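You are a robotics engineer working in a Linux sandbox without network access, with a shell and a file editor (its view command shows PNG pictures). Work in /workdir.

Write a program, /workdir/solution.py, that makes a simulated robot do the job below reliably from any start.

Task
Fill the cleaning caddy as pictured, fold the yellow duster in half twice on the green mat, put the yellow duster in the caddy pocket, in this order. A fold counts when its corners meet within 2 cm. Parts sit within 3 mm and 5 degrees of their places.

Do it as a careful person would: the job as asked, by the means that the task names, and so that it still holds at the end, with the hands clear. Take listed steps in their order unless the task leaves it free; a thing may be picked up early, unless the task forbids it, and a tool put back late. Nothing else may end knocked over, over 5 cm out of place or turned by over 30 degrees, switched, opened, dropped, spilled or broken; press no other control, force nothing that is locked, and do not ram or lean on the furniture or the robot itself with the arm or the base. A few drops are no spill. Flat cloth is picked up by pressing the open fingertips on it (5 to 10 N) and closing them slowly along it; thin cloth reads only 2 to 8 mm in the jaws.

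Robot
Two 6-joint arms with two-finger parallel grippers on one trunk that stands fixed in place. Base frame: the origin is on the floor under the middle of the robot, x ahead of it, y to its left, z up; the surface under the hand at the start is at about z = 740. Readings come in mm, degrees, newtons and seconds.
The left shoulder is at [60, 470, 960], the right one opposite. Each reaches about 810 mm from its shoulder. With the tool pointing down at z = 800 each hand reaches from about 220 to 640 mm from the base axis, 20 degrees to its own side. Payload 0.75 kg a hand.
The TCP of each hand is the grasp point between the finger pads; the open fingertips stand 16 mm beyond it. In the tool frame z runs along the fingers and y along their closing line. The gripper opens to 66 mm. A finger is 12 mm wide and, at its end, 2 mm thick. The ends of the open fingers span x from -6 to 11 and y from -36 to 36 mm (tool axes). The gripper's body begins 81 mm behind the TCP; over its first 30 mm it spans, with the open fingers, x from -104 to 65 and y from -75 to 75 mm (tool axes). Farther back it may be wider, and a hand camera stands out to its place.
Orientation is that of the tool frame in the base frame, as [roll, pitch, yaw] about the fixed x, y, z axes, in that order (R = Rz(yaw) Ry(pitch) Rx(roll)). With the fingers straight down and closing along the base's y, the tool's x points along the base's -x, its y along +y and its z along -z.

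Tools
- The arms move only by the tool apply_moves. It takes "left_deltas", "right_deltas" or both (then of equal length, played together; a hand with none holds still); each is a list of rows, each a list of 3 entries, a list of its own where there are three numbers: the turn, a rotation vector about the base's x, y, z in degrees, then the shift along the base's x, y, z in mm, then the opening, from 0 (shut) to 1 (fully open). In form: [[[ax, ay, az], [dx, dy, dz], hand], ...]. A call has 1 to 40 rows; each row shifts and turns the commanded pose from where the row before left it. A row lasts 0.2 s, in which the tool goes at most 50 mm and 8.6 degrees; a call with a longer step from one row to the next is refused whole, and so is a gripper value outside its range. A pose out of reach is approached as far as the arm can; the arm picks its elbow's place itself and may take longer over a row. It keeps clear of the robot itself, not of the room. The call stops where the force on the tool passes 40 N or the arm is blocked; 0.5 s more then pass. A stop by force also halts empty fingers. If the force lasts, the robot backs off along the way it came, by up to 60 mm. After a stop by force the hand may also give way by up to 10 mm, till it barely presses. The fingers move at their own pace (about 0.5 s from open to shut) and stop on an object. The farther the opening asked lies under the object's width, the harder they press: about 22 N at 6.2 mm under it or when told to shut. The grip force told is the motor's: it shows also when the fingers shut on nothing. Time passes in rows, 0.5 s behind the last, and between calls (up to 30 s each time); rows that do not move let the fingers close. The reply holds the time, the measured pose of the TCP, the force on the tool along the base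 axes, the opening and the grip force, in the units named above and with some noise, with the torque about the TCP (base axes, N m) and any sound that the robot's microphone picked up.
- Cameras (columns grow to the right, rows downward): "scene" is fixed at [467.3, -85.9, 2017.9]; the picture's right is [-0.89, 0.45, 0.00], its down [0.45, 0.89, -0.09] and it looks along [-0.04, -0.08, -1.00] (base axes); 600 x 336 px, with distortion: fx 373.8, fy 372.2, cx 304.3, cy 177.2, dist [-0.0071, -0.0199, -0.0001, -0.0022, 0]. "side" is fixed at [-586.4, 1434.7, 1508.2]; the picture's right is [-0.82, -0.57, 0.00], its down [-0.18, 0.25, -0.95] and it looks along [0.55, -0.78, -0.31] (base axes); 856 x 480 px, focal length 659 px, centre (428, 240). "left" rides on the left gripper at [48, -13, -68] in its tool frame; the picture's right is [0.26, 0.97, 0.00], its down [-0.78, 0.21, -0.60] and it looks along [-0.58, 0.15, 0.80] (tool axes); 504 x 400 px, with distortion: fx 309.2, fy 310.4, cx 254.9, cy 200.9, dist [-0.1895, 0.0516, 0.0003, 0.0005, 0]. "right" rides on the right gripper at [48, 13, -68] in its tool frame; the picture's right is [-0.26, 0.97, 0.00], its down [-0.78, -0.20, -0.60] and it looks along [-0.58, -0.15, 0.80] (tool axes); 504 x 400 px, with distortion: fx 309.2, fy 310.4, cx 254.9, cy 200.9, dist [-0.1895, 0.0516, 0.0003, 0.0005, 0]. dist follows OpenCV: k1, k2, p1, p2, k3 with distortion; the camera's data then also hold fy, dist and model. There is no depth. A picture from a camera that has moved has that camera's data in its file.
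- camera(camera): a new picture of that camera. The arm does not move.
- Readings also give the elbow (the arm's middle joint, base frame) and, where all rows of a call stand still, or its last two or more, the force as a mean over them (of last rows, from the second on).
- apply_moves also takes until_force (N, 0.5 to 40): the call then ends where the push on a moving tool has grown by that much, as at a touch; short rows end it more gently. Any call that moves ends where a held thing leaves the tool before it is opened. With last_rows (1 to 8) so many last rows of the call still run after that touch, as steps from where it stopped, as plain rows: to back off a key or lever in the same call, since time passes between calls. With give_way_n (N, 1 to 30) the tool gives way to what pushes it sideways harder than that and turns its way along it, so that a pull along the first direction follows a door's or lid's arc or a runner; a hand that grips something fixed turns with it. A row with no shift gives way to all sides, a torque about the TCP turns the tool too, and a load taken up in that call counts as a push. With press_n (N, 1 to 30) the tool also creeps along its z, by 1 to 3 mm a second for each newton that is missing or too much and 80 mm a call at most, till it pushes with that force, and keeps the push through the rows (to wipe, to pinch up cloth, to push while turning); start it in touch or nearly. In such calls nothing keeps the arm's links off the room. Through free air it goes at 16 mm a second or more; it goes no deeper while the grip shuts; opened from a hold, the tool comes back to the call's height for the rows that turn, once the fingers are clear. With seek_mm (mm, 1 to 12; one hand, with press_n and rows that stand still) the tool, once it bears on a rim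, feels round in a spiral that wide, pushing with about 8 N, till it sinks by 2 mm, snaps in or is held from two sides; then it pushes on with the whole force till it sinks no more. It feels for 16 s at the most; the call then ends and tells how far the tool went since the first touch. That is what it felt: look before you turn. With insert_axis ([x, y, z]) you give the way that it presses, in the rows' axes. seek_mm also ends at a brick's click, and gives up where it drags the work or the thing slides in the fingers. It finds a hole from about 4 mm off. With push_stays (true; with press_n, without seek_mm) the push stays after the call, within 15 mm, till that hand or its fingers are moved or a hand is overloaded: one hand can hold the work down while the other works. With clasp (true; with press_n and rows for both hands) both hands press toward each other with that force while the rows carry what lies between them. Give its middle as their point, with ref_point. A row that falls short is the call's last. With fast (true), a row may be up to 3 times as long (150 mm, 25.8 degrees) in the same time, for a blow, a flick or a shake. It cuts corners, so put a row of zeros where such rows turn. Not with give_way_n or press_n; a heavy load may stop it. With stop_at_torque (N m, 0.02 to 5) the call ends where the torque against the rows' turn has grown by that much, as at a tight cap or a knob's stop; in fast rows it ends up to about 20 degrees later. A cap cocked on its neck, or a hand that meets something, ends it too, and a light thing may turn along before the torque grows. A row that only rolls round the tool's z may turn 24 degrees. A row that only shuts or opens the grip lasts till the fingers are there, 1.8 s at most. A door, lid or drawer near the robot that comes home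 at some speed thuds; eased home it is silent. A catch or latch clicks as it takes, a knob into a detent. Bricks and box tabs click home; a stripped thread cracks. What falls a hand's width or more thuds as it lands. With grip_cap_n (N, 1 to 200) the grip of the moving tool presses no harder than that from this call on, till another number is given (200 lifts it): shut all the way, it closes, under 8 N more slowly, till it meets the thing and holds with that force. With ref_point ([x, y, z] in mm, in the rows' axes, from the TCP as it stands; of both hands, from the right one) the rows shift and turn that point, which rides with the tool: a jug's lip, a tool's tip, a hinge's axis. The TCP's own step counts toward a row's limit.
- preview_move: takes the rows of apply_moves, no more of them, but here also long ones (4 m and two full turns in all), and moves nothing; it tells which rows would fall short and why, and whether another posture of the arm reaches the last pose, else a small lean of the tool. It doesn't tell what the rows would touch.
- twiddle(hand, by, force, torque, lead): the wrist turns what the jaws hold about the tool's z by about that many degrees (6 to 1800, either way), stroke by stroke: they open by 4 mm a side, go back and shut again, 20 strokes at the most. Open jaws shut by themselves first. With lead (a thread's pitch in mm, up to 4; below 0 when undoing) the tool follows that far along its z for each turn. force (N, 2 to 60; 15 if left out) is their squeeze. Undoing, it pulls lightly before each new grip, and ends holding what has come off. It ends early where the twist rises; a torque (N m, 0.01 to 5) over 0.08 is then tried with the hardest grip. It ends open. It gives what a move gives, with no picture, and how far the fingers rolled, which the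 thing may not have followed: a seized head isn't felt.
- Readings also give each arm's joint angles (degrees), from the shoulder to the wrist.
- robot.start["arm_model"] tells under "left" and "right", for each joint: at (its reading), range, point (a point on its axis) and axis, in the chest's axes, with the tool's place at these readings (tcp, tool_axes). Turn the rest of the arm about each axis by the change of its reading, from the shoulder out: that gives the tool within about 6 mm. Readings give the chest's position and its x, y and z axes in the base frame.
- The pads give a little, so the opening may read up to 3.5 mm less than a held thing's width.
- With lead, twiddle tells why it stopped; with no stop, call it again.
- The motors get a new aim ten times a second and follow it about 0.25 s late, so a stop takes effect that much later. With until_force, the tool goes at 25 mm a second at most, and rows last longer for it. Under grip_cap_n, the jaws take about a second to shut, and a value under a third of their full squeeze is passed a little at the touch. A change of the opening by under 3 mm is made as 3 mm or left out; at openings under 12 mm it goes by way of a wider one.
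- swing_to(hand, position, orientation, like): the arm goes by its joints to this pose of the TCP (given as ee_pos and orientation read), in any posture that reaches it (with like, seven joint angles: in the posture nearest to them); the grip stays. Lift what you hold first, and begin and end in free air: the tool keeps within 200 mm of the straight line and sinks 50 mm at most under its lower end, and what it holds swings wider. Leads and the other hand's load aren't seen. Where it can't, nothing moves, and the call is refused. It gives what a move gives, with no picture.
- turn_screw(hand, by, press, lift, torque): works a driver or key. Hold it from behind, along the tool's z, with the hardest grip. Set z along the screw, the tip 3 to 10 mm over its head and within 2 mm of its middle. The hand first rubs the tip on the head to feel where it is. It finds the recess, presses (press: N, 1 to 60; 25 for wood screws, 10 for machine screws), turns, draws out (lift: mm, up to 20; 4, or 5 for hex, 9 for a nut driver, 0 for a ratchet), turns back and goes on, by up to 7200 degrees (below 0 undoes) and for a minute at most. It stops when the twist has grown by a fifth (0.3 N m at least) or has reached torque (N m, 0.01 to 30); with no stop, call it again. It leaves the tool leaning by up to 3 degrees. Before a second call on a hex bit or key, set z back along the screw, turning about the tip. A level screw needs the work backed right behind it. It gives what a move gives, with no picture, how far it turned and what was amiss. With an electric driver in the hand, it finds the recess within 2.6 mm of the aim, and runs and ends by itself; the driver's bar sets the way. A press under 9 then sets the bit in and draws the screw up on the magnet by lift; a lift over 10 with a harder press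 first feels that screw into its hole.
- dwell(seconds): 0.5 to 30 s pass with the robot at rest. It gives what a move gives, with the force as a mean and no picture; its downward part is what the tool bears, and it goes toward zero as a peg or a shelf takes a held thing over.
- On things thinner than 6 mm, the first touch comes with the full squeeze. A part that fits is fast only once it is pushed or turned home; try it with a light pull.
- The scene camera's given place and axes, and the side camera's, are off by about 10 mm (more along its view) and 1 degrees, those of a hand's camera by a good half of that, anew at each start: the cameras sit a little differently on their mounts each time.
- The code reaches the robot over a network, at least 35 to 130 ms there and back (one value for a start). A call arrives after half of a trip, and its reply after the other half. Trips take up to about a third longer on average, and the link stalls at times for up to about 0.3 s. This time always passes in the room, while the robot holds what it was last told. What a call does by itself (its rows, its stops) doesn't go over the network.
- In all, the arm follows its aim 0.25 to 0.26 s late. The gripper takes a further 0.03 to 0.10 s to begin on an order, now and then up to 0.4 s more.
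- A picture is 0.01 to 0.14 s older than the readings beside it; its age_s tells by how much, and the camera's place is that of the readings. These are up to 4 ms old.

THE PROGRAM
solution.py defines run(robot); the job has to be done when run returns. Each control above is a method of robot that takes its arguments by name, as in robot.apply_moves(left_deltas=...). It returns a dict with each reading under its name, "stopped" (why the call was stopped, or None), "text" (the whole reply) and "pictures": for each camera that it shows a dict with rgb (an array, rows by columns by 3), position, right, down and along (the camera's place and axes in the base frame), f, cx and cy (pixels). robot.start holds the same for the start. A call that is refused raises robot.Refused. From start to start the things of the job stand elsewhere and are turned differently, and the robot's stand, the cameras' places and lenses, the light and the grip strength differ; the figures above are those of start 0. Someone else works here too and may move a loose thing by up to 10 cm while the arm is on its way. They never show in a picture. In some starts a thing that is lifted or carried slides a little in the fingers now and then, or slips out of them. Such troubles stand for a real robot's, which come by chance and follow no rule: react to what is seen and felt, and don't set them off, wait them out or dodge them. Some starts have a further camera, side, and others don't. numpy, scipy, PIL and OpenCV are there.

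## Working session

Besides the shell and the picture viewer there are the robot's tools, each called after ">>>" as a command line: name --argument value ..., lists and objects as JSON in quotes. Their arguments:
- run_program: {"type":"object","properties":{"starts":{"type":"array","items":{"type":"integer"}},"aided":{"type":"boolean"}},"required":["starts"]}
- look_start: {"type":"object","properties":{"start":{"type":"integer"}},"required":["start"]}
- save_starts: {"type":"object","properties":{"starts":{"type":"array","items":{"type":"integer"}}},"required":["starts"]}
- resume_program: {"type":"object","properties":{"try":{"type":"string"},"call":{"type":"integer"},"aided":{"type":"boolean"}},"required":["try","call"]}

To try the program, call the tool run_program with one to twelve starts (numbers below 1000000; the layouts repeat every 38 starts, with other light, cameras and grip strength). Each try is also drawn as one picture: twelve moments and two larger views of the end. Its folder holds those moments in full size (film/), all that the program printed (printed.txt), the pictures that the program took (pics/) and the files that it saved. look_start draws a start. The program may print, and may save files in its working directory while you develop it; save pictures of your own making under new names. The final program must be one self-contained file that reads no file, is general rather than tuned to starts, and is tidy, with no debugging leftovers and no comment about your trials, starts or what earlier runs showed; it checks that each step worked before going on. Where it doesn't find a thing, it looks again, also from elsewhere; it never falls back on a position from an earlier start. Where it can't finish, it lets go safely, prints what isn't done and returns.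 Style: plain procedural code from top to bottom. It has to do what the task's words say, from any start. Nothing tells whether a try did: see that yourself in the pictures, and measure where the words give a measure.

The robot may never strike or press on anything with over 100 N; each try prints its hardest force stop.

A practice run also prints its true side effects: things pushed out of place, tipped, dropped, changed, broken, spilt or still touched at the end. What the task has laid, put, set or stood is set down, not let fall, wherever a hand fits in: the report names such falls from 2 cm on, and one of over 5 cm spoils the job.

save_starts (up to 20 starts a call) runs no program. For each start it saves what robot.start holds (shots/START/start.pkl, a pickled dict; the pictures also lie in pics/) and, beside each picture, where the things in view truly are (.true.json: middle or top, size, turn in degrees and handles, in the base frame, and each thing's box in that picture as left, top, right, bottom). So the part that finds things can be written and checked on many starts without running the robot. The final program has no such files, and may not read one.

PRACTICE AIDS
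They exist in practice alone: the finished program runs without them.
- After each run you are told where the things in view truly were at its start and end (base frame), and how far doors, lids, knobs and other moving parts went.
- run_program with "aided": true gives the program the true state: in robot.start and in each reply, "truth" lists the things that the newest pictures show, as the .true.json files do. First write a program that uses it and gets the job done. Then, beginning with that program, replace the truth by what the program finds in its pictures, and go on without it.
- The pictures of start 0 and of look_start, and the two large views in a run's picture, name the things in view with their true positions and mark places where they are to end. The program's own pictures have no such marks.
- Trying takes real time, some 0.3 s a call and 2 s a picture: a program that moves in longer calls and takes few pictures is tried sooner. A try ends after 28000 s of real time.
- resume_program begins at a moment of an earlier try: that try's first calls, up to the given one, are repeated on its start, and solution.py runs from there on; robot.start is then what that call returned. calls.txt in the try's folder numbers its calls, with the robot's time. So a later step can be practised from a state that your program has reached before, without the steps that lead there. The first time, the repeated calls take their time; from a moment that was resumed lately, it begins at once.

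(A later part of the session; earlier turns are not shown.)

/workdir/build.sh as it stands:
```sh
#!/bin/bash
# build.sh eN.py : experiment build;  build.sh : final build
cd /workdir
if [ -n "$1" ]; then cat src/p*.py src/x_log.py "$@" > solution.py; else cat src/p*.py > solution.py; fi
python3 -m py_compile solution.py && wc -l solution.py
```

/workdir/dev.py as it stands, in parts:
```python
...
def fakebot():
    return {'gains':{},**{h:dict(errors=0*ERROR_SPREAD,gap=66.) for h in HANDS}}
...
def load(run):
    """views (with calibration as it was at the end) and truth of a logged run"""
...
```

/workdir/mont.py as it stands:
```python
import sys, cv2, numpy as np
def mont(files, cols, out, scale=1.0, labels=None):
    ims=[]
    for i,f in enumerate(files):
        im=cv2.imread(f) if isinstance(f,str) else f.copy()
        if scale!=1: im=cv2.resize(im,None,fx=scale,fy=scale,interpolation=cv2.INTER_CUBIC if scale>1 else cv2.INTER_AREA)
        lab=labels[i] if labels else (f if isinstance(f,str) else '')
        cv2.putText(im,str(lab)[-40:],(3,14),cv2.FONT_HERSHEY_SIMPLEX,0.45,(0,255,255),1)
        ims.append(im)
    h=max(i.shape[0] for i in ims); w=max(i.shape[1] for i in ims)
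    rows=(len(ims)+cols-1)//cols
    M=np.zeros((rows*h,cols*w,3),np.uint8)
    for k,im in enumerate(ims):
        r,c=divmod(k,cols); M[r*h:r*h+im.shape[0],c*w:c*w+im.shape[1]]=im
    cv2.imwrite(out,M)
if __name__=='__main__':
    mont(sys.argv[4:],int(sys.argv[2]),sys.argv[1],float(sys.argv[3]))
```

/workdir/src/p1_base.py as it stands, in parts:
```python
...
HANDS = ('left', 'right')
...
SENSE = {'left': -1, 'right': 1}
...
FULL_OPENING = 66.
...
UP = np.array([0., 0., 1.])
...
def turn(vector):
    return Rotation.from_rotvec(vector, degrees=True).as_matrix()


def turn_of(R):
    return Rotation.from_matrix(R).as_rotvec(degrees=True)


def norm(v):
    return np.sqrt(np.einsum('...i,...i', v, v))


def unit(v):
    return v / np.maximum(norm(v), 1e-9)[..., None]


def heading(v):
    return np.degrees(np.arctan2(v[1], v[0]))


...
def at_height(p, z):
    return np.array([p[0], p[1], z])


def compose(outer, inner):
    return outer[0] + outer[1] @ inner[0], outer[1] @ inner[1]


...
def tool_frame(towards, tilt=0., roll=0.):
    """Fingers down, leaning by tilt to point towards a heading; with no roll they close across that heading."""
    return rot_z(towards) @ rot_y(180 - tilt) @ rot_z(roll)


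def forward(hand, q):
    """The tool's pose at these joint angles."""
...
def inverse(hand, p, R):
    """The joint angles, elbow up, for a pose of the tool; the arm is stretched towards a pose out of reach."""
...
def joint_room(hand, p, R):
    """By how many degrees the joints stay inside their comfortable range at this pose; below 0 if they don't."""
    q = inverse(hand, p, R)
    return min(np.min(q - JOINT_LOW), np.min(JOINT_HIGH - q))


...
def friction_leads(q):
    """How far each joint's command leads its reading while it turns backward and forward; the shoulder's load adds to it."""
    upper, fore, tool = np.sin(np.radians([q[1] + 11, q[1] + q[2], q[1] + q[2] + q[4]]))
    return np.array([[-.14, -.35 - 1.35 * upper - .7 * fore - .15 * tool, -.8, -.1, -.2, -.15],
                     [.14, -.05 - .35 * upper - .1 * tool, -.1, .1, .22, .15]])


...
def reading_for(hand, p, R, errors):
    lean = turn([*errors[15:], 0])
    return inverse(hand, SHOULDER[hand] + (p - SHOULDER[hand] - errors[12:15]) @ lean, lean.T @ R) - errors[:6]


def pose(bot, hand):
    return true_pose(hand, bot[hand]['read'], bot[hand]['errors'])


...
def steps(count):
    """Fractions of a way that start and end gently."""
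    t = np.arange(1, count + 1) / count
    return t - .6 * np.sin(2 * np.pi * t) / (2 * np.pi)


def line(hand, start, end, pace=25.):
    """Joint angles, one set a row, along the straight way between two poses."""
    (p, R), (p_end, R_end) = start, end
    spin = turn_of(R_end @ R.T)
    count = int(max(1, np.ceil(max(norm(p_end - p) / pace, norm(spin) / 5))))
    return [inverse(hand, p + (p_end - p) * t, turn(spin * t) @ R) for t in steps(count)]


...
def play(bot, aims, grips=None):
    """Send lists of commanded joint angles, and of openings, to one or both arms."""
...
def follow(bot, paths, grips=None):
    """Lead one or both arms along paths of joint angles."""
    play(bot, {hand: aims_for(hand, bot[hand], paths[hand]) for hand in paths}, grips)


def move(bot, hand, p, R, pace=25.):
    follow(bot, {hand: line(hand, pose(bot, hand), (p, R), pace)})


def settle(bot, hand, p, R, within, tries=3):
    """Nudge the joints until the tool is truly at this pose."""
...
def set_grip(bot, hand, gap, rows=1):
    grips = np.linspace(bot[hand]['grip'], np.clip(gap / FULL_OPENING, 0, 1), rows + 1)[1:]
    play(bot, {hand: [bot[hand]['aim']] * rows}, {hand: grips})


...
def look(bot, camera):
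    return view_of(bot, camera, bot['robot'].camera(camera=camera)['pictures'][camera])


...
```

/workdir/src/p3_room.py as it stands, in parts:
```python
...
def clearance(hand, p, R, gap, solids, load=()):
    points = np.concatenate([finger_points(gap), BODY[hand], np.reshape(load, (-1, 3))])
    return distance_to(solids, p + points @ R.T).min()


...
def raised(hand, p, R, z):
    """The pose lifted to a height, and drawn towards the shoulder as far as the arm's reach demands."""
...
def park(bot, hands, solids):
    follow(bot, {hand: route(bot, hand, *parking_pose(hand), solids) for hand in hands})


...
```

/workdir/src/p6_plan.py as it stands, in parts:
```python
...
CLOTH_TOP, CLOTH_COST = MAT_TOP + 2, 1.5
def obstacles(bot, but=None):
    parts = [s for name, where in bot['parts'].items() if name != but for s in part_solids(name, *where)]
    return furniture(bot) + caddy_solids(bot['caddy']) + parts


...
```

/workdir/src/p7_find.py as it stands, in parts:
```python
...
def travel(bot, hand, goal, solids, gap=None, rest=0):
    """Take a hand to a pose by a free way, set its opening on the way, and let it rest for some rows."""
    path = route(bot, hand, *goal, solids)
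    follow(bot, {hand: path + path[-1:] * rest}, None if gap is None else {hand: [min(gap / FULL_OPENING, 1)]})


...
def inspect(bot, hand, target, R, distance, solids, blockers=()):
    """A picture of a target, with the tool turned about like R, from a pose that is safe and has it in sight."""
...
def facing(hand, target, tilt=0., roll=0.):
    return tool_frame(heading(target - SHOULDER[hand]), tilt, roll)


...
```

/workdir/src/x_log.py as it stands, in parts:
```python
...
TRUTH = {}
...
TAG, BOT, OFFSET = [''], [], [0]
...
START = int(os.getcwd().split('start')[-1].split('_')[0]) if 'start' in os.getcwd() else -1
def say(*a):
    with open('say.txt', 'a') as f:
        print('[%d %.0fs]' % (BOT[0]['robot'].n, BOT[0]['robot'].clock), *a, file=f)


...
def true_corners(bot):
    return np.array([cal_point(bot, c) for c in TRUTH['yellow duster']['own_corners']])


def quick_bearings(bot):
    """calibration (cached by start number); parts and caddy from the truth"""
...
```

View /workdir/v/a.png

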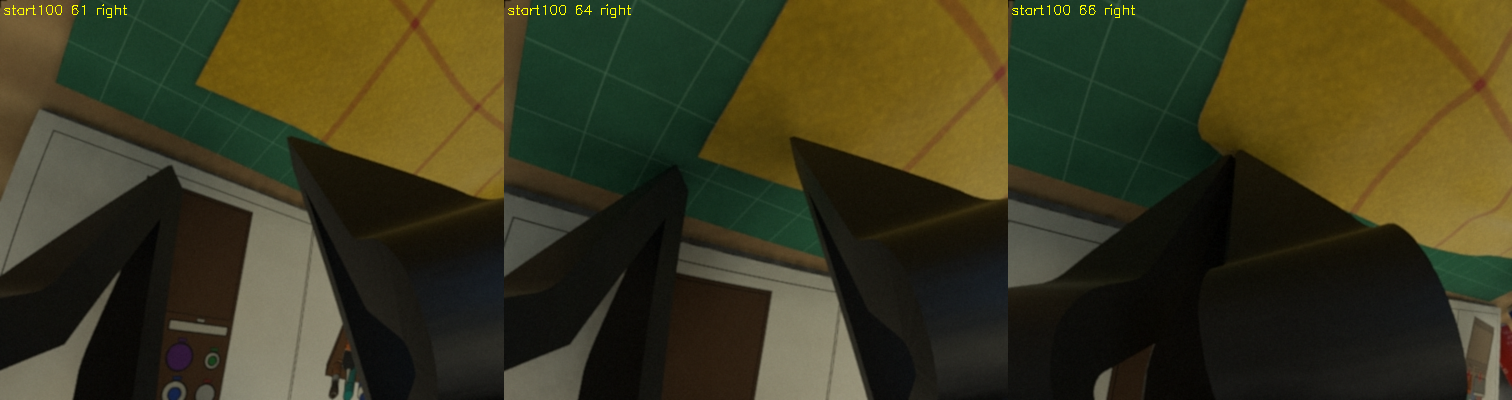

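```bash
cd /workdir; grep room runs/016_start{100,24,62,138}/say.txt; cat > t1.py <<'EOF'
from dev import *
L={e['n']:e for e in pickle.load(open('runs/016_start100/log.pkl','rb'))}
e=L[69]; print(e['reply']['stopped'])
for h in HANDS:
    p,R=forward(h,L[68]['bot'][h]['aim'])
    for i,r in enumerate(e['kw'][h+'_deltas'][:11]):
        p=p+r[1]; R=turn(r[0])@R
        if i%2==0: print(h,i,p.round(),inverse(h,p,R).round())
print(L[69]['clock']-L[68]['clock'])
for n in (67,68,69,70,71): print(n,{k:v for k,v in L[n]['reply'].items() if k.startswith('right') and k[6:] in('ee_pos','wrist_force','opening','joint angles')})
EOF
python3 t1.py
```

```text
runs/016_start100/say.txt:[68 143s] room [np.float64(10.0), np.float64(14.0)]
runs/016_start24/say.txt:[66 148s] room [np.float64(10.0), np.float64(16.0)]
runs/016_start62/say.txt:[69 153s] room [np.float64(10.0), np.float64(15.0)]
runs/016_start138/say.txt:[70 161s] room [np.float64(12.0), np.float64(15.0)]
stopped in row 9 (right hand): the force on the tool passed its limit at 40 N (the readings are from after the stop); the commanded pose is now the measured one
left 0 [575.  27. 791.] [40. 59. 52.  5. 36. -3.]
left 2 [574.  27. 797.] [40. 58. 52.  4. 36. -3.]
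left 4 [570.  25. 805.] [40. 57. 52.  5. 37. -4.]
left 6 [566.  25. 814.] [40. 56. 53.  5. 38. -5.]
left 8 [558.  25. 826.] [41. 54. 54.  6. 40. -8.]
left 10 [545.  24. 839.] [ 41.  51.  56.   6.  42. -13.]
right 0 [ 601. -203.  792.] [ 23.  55.  54.  13.  60. -29.]
right 2 [ 599. -205.  796.] [ 23.  54.  55.  12.  61. -29.]
right 4 [ 596. -203.  804.] [ 23.  53.  55.  12.  61. -29.]
right 6 [ 592. -204.  813.] [ 23.  52.  57.  12.  62. -30.]
right 8 [ 583. -204.  824.] [ 23.  49.  59.  12.  62. -31.]
right 10 [ 570. -206.  837.] [ 24.  46.  63.  11.  62. -32.]
2.4000000000000057
67 {'right_ee_pos': [593.1, -206.7, 763.0], 'right_wrist_force': [10.6, 3.1, -1.0], 'right_opening': 1.4, 'right_joint angles': [22.6, 57.7, 0.0, 54.4, 12.6, 59.7, -29.2]}
68 {'right_ee_pos': [593.1, -206.4, 763.2], 'right_wrist_force': [4.5, 2.0, 0.0], 'right_opening': 1.4, 'right_joint angles': [22.7, 57.7, 0.0, 54.4, 12.6, 59.7, -29.2]}
69 {'right_ee_pos': [588.0, -217.3, 769.1], 'right_wrist_force': [-4.4, -1.7, -4.1], 'right_opening': 1.4, 'right_joint angles': [22.1, 55.9, 0.0, 56.7, 11.8, 60.5, -30.7]}
70 {'right_ee_pos': [588.2, -217.2, 769.1], 'right_wrist_force': [-4.1, -1.8, -3.2], 'right_opening': 1.4, 'right_joint angles': [22.1, 55.9, 0.0, 56.6, 11.8, 60.5, -30.7]}
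71 {'right_ee_pos': [589.1, -216.9, 770.2], 'right_wrist_force': [-6.4, -1.5, -5.2], 'right_opening': 1.4, 'right_joint angles': [22.1, 55.9, 0.0, 56.4, 11.7, 60.7, -30.7]}
```

```bash
cd /workdir; cat > src/p9_cloth.py <<'EOF'


# ---------------------------------------------------------------- handling the duster

JOINT_GIVE = np.array([.45, .28, .2, .2, .1, .2])  # degrees for each N m
PRESS = 6.5


def fingertip(R):
    """The middle between the fingertips' lowest points, in the tool frame."""
    return np.array([2.5 + 6 * np.clip(-4 * R[2, 0], -1, 1), 0, 16])


def touching(point, R):
    return point - R @ fingertip(R), R


def tip_of(bot, hand):
    p, R = pose(bot, hand)
    return p + R @ fingertip(R)


def cloth_poses(bot, hand, point, across, gap):
    """Poses, the best first, with both fingertips level at a point and closing along a direction."""
    found = []
    for towards in heading(across) + np.array([-90, 90]):
        for tilt in range(-20, 52, 3):
            tool = touching(point, tool_frame(towards, tilt))
            room, free = joint_room(hand, *tool), clearance(hand, tool[0] + 12 * UP, tool[1], gap, obstacles(bot))
            if room > 2 and free > 3:
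                found.append((abs(tilt) / 10 + 20 / room + 10 / free + (inverse(hand, *tool)[5] / 120) ** 2, tool))
    return [tool for _, tool in sorted(found, key=lambda option: option[0])]


def pressing_aim(bot, hand, p, R, force):
    """The command with which a hand at this pose bears straight down with a force."""
    q = reading_for(hand, p, R, bot[hand]['errors'])
    heights = [compose(forward(hand, q + step), (fingertip(R), R))[0][2] for step in np.vstack([np.eye(6), np.zeros(6)]) / 100]
    torques = force * np.degrees(heights[6] - np.array(heights[:6])) / 10
    leads = friction_leads(q)
    return q + np.where(np.arange(6) == 1, leads[1], leads.mean(0)) + JOINT_GIVE * torques


def pinch(bot, tools, inward, gaps, force=PRESS):
    """Press the open fingertips on the cloth at these poses and close them, the inner one staying where it is."""
    follow(bot, {hand: line(hand, pose(bot, hand), (p + 4 * UP, R), 8) for hand, (p, R) in tools.items()})
    for hand, (p, R) in tools.items():
        settle(bot, hand, p + 4 * UP, R, 1.5)
    stages = [(0, 0), (0, .3), (0, .6), (0, 1), (0, 1), (0, 1)] + [(t, 1) for t in np.linspace(0, 1, 8)[1:]] + [(2, 1)] * 2 + [(2, .4), (2, 0)]
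    openings = {hand: [gaps[hand] + (14 - gaps[hand]) * closed if closed <= 1 else 0 for closed, _ in stages] for hand in tools}
    aims = {hand: [pressing_aim(bot, hand, p + inward[hand] * (gaps[hand] - gap) / 2, R, share * force)
                   for gap, (_, share) in zip(openings[hand], stages)] for hand, (p, R) in tools.items()}
    play(bot, {hand: aims[hand][:6] for hand in tools})  # DEV
    tell(bot, 'pressed')  # DEV
    play(bot, {hand: aims[hand][6:] for hand in tools}, {hand: np.array(openings[hand][6:]) / FULL_OPENING for hand in tools})


def along_curve(points, count):
    """So many points on a rounded line through these, at a pace that starts and ends gently."""
    points = np.array(points, float)
    for _ in range(3):
        points = np.vstack([points[0], np.stack([.75 * points[:-1] + .25 * points[1:], .25 * points[:-1] + .75 * points[1:]], 1)
                           .reshape(-1, points.shape[1]), points[-1]])
    lengths = np.r_[0, np.cumsum(norm(np.diff(points, axis=0)))]
    return np.array([np.interp(steps(count) * lengths[-1], lengths, column) for column in points.T]).T
EOF
cat >> src/x_log.py <<'EOF'


def tell(bot, what):
    C = true_corners(bot)
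    f = lambda a: '(' + ' '.join('%.0f' % x for x in a) + ')'
    say(what, *[f(c) for c in C], 'top %.0f open %.2f' % (TRUTH['yellow duster']['top_z'], TRUTH['yellow duster']['lies_open']),
        *[h[0] + f(tip_of(bot, h)) + ' g%.1f F%.0f' % (bot[h]['gap'], bot[h]['force'][2]) for h in HANDS if tip_of(bot, h)[2] < 950])
EOF
cat > e5.py <<'EOF'
STARTS = [25, 63, 101, 139, 6, 44, 82, 120, 24, 62, 100, 138]
#            out, gap, yaw, lean, sweep
VARIANTS = [(6, 28, 90, 0, 0), (6, 28, 45, 0, 0), (6, 28, 0, 0, 0), (6, 28, 90, 30, 0), (6, 28, 45, 30, 0), (6, 28, 90, 0, 35),
            (6, 28, 45, 0, 35), (8, 38, 90, 30, 0), (8, 38, 45, 0, 0), (8, 38, 90, 0, 40), (5, 22, 90, 0, 0), (5, 22, 45, 30, 0)]
#          share from the open corner, out, gap, lean
SECOND = [(.5, 8, 36, 0), (.35, 8, 36, 0), (.5, 8, 50, 0), (.35, 8, 50, 0), (.5, 8, 36, 25), (.35, 8, 36, 25),
          (.2, 8, 36, 0), (.2, 8, 36, 25), (.5, 6, 28, 0), (.35, 6, 28, 0), (.5, -8, 36, 0), (.35, 8, 36, 0)]


def carry_path(hand, a, Ra, b, Rb, shape, count, t0=.15, t1=.75):
    pts = along_curve([a + (b - a) * [s, s, 0] + [0, 0, z] for s, z in shape] + [b], count)
    return [inverse(hand, *touching(p, turn(turn_of(Rb @ Ra.T) * np.clip((i / count - t0) / (t1 - t0), 0, 1)) @ Ra)) for i, p in enumerate(pts)]


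def experiment(bot):
    quick_bearings(bot)
    TAG[0] = 'yellow duster'
    out, gap, yaw, lean, sweep = VARIANTS[STARTS.index(START)]
    say('variant', out, gap, yaw, lean, sweep)
    look(bot, 'scene')
    C0 = true_corners(bot)
    mid = C0.mean(0)
    ends = {'left': (3, 0), 'right': (2, 1)}
    outward = [unit(at_height(c - mid, 0)) for c in C0]
    tools = {h: cloth_poses(bot, h, at_height(C0[a] + outward[a] * (out - gap / 2), CLOTH_TOP - 1), outward[a], gap)[0] for h, (a, b) in ends.items()}
    for h in HANDS:
        travel(bot, h, raised(h, *tools[h], tools[h][0][2] + 40), obstacles(bot), gap=gap)
    pinch(bot, tools, {h: -outward[a] for h, (a, b) in ends.items()}, {h: gap for h in HANDS})
    tell(bot, 'closed')
    for h in HANDS:
        look(bot, h)
    C = true_corners(bot)
    inner = gap - out
    paths = {}
    for h, (a, b) in ends.items():
        R = pose(bot, h)[1]
        Rb = turn(np.cross(UP, outward[b]) * lean) @ tool_frame(heading(R[:, 1]) - 90 + SENSE[h] * yaw)
        goal = at_height(C[b] - outward[b] * inner * .8, 754)
        paths[h] = carry_path(h, tip_of(bot, h), R, goal, Rb, [(0, 0), (.04, 55), (.28, 112), (.45, 100), (.88, 14)], 36)
    say('room', [min(joint_room(h, *forward(h, q)) for q in paths[h]).round() for h in HANDS])
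    follow(bot, {h: paths[h][:18] for h in HANDS})
    tell(bot, 'apex')
    for h in HANDS:
        look(bot, h)
    follow(bot, {h: paths[h][18:] + paths[h][-1:] * 2 for h in HANDS})
    tell(bot, 'there')
    for h in HANDS:
        look(bot, h)
    follow(bot, {h: paths[h][-1:] * 2 for h in HANDS}, {h: [.25, .25 if sweep else .4] for h in HANDS})
    if sweep:
        follow(bot, {h: line(h, pose(bot, h), (pose(bot, h)[0] + outward[b] * sweep - 2 * UP, pose(bot, h)[1]), 5) for h, (a, b) in ends.items()})
    tell(bot, 'opened')
    follow(bot, {h: line(h, pose(bot, h), (pose(bot, h)[0] + 70 * UP + outward[b] * 30, pose(bot, h)[1]), 8) for h, (a, b) in ends.items()})
    tell(bot, 'up')
    for h in HANDS:
        look(bot, h)
    C = true_corners(bot)
    say('RESULT', (C[3] - C[0]).round(), (C[2] - C[1]).round(), 'base moved', (C[0] - C0[0]).round(), (C[1] - C0[1]).round())
    park(bot, ['left'], obstacles(bot))
    target = at_height(C.mean(0), CLOTH_TOP) + [60, 0, 0]
    inspect(bot, 'right', target, facing('right', target), 300, obstacles(bot))

    TAG[0] = 'yellow duster 2'
    share, out, gap, lean = SECOND[STARTS.index(START)]
    say('second', share, out, gap, lean)
    v = unit(at_height(C[0] - C[1], 0))
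    u = np.cross(v, UP)
    edge = C[1] + u * 138 * share + v * min(0, (C[2] - C[1]) @ v)
    tool = cloth_poses(bot, 'right', at_height(edge - v * (out - gap / 2), CLOTH_TOP), v, gap)[0]
    travel(bot, 'right', raised('right', *tool, tool[0][2] + 40), obstacles(bot), gap=gap)
    pinch(bot, {'right': tool}, {'right': v}, {'right': gap})
    tell(bot, 'closed2')
    look(bot, 'right')
    a, R = tip_of(bot, 'right'), pose(bot, 'right')[1]
    drag = max(0, C[0][1] - 30)
    apex = at_height(C[0] + u * 138 * share - v * (drag + 183), 850)
    Rb = tool_frame(heading(R[:, 1]) - 90)
    move(bot, 'right', *touching(a + 40 * UP, R), 8)
    move(bot, 'right', *touching(apex, Rb), 8)
    tell(bot, 'apex2')
    look(bot, 'right')
    C = true_corners(bot)
    goal = at_height(C[0] + u * 138 * share - v * (gap - out) * .8, 757)
    for lean in range(lean, -30, -5):
        Rl = turn(np.cross(UP, v) * lean) @ Rb
        if joint_room('right', *touching(goal, Rl)) > 2:
            break
    a = tip_of(bot, 'right')
    path = carry_path('right', a, Rb, goal, Rl, [(0, 0), (.2, -5), (.85, 764 - a[2])], 24)
    say('lean', lean, 'room', min(joint_room('right', *forward('right', q)) for q in path).round())
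    follow(bot, {'right': path + path[-1:] * 2})
    tell(bot, 'there2')
    look(bot, 'right')
    set_grip(bot, 'right', 30, 2)
    p, R = pose(bot, 'right')
    move(bot, 'right', *raised('right', p + v * 10, R, p[2] + 60), 8)
    tell(bot, 'up2')
    C = true_corners(bot)
    say('RESULT2', *[(c - C[0]).round() for c in C[1:]])
    target = at_height(C[0], CLOTH_TOP) + u * 70 - v * 70
    inspect(bot, 'right', target, facing('right', target), 230, obstacles(bot))
EOF
./build.sh e5.py; cat > t1.py <<'EOF'
from dev import *
bot=fakebot()
for h,pt in (('left',[576,130,743]),('right',[600,-210,743])):
    tool=touching(np.array(pt,float),tool_frame(SENSE[h]*45,25)); q=inverse(h,*tool)
    print(q, pressing_aim(bot,h,*tool,6.5)-q-friction_leads(q).mean(0))
print(along_curve([(0,0),(10,55),(70,112),(112,100),(220,14),(250,10)],12).T)
print(turn(np.cross(UP,[-1,0,0])*30)@[0,0,-1])
EOF
python3 t1.py
```

```text
1927 solution.py
[ 31.59  53.34  66.49   9.57  36.15 -19.95] [ 0.    2.04  0.44 -0.02  0.05 -0.  ]
[ 22.68  50.49  72.39  16.3   34.89 -33.9 ] [ 0.    1.98  0.43 -0.03  0.05 -0.  ]
[[  2.17   5.13  13.5   33.24  64.56 106.79 143.91 175.78 202.13 222.46 237.96 250.  ]
 [ 11.95  28.2   50.66  76.76 101.96  99.01  74.08  49.29  29.74  16.85  11.61  10.  ]]
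[ 0.5   0.   -0.87]
```

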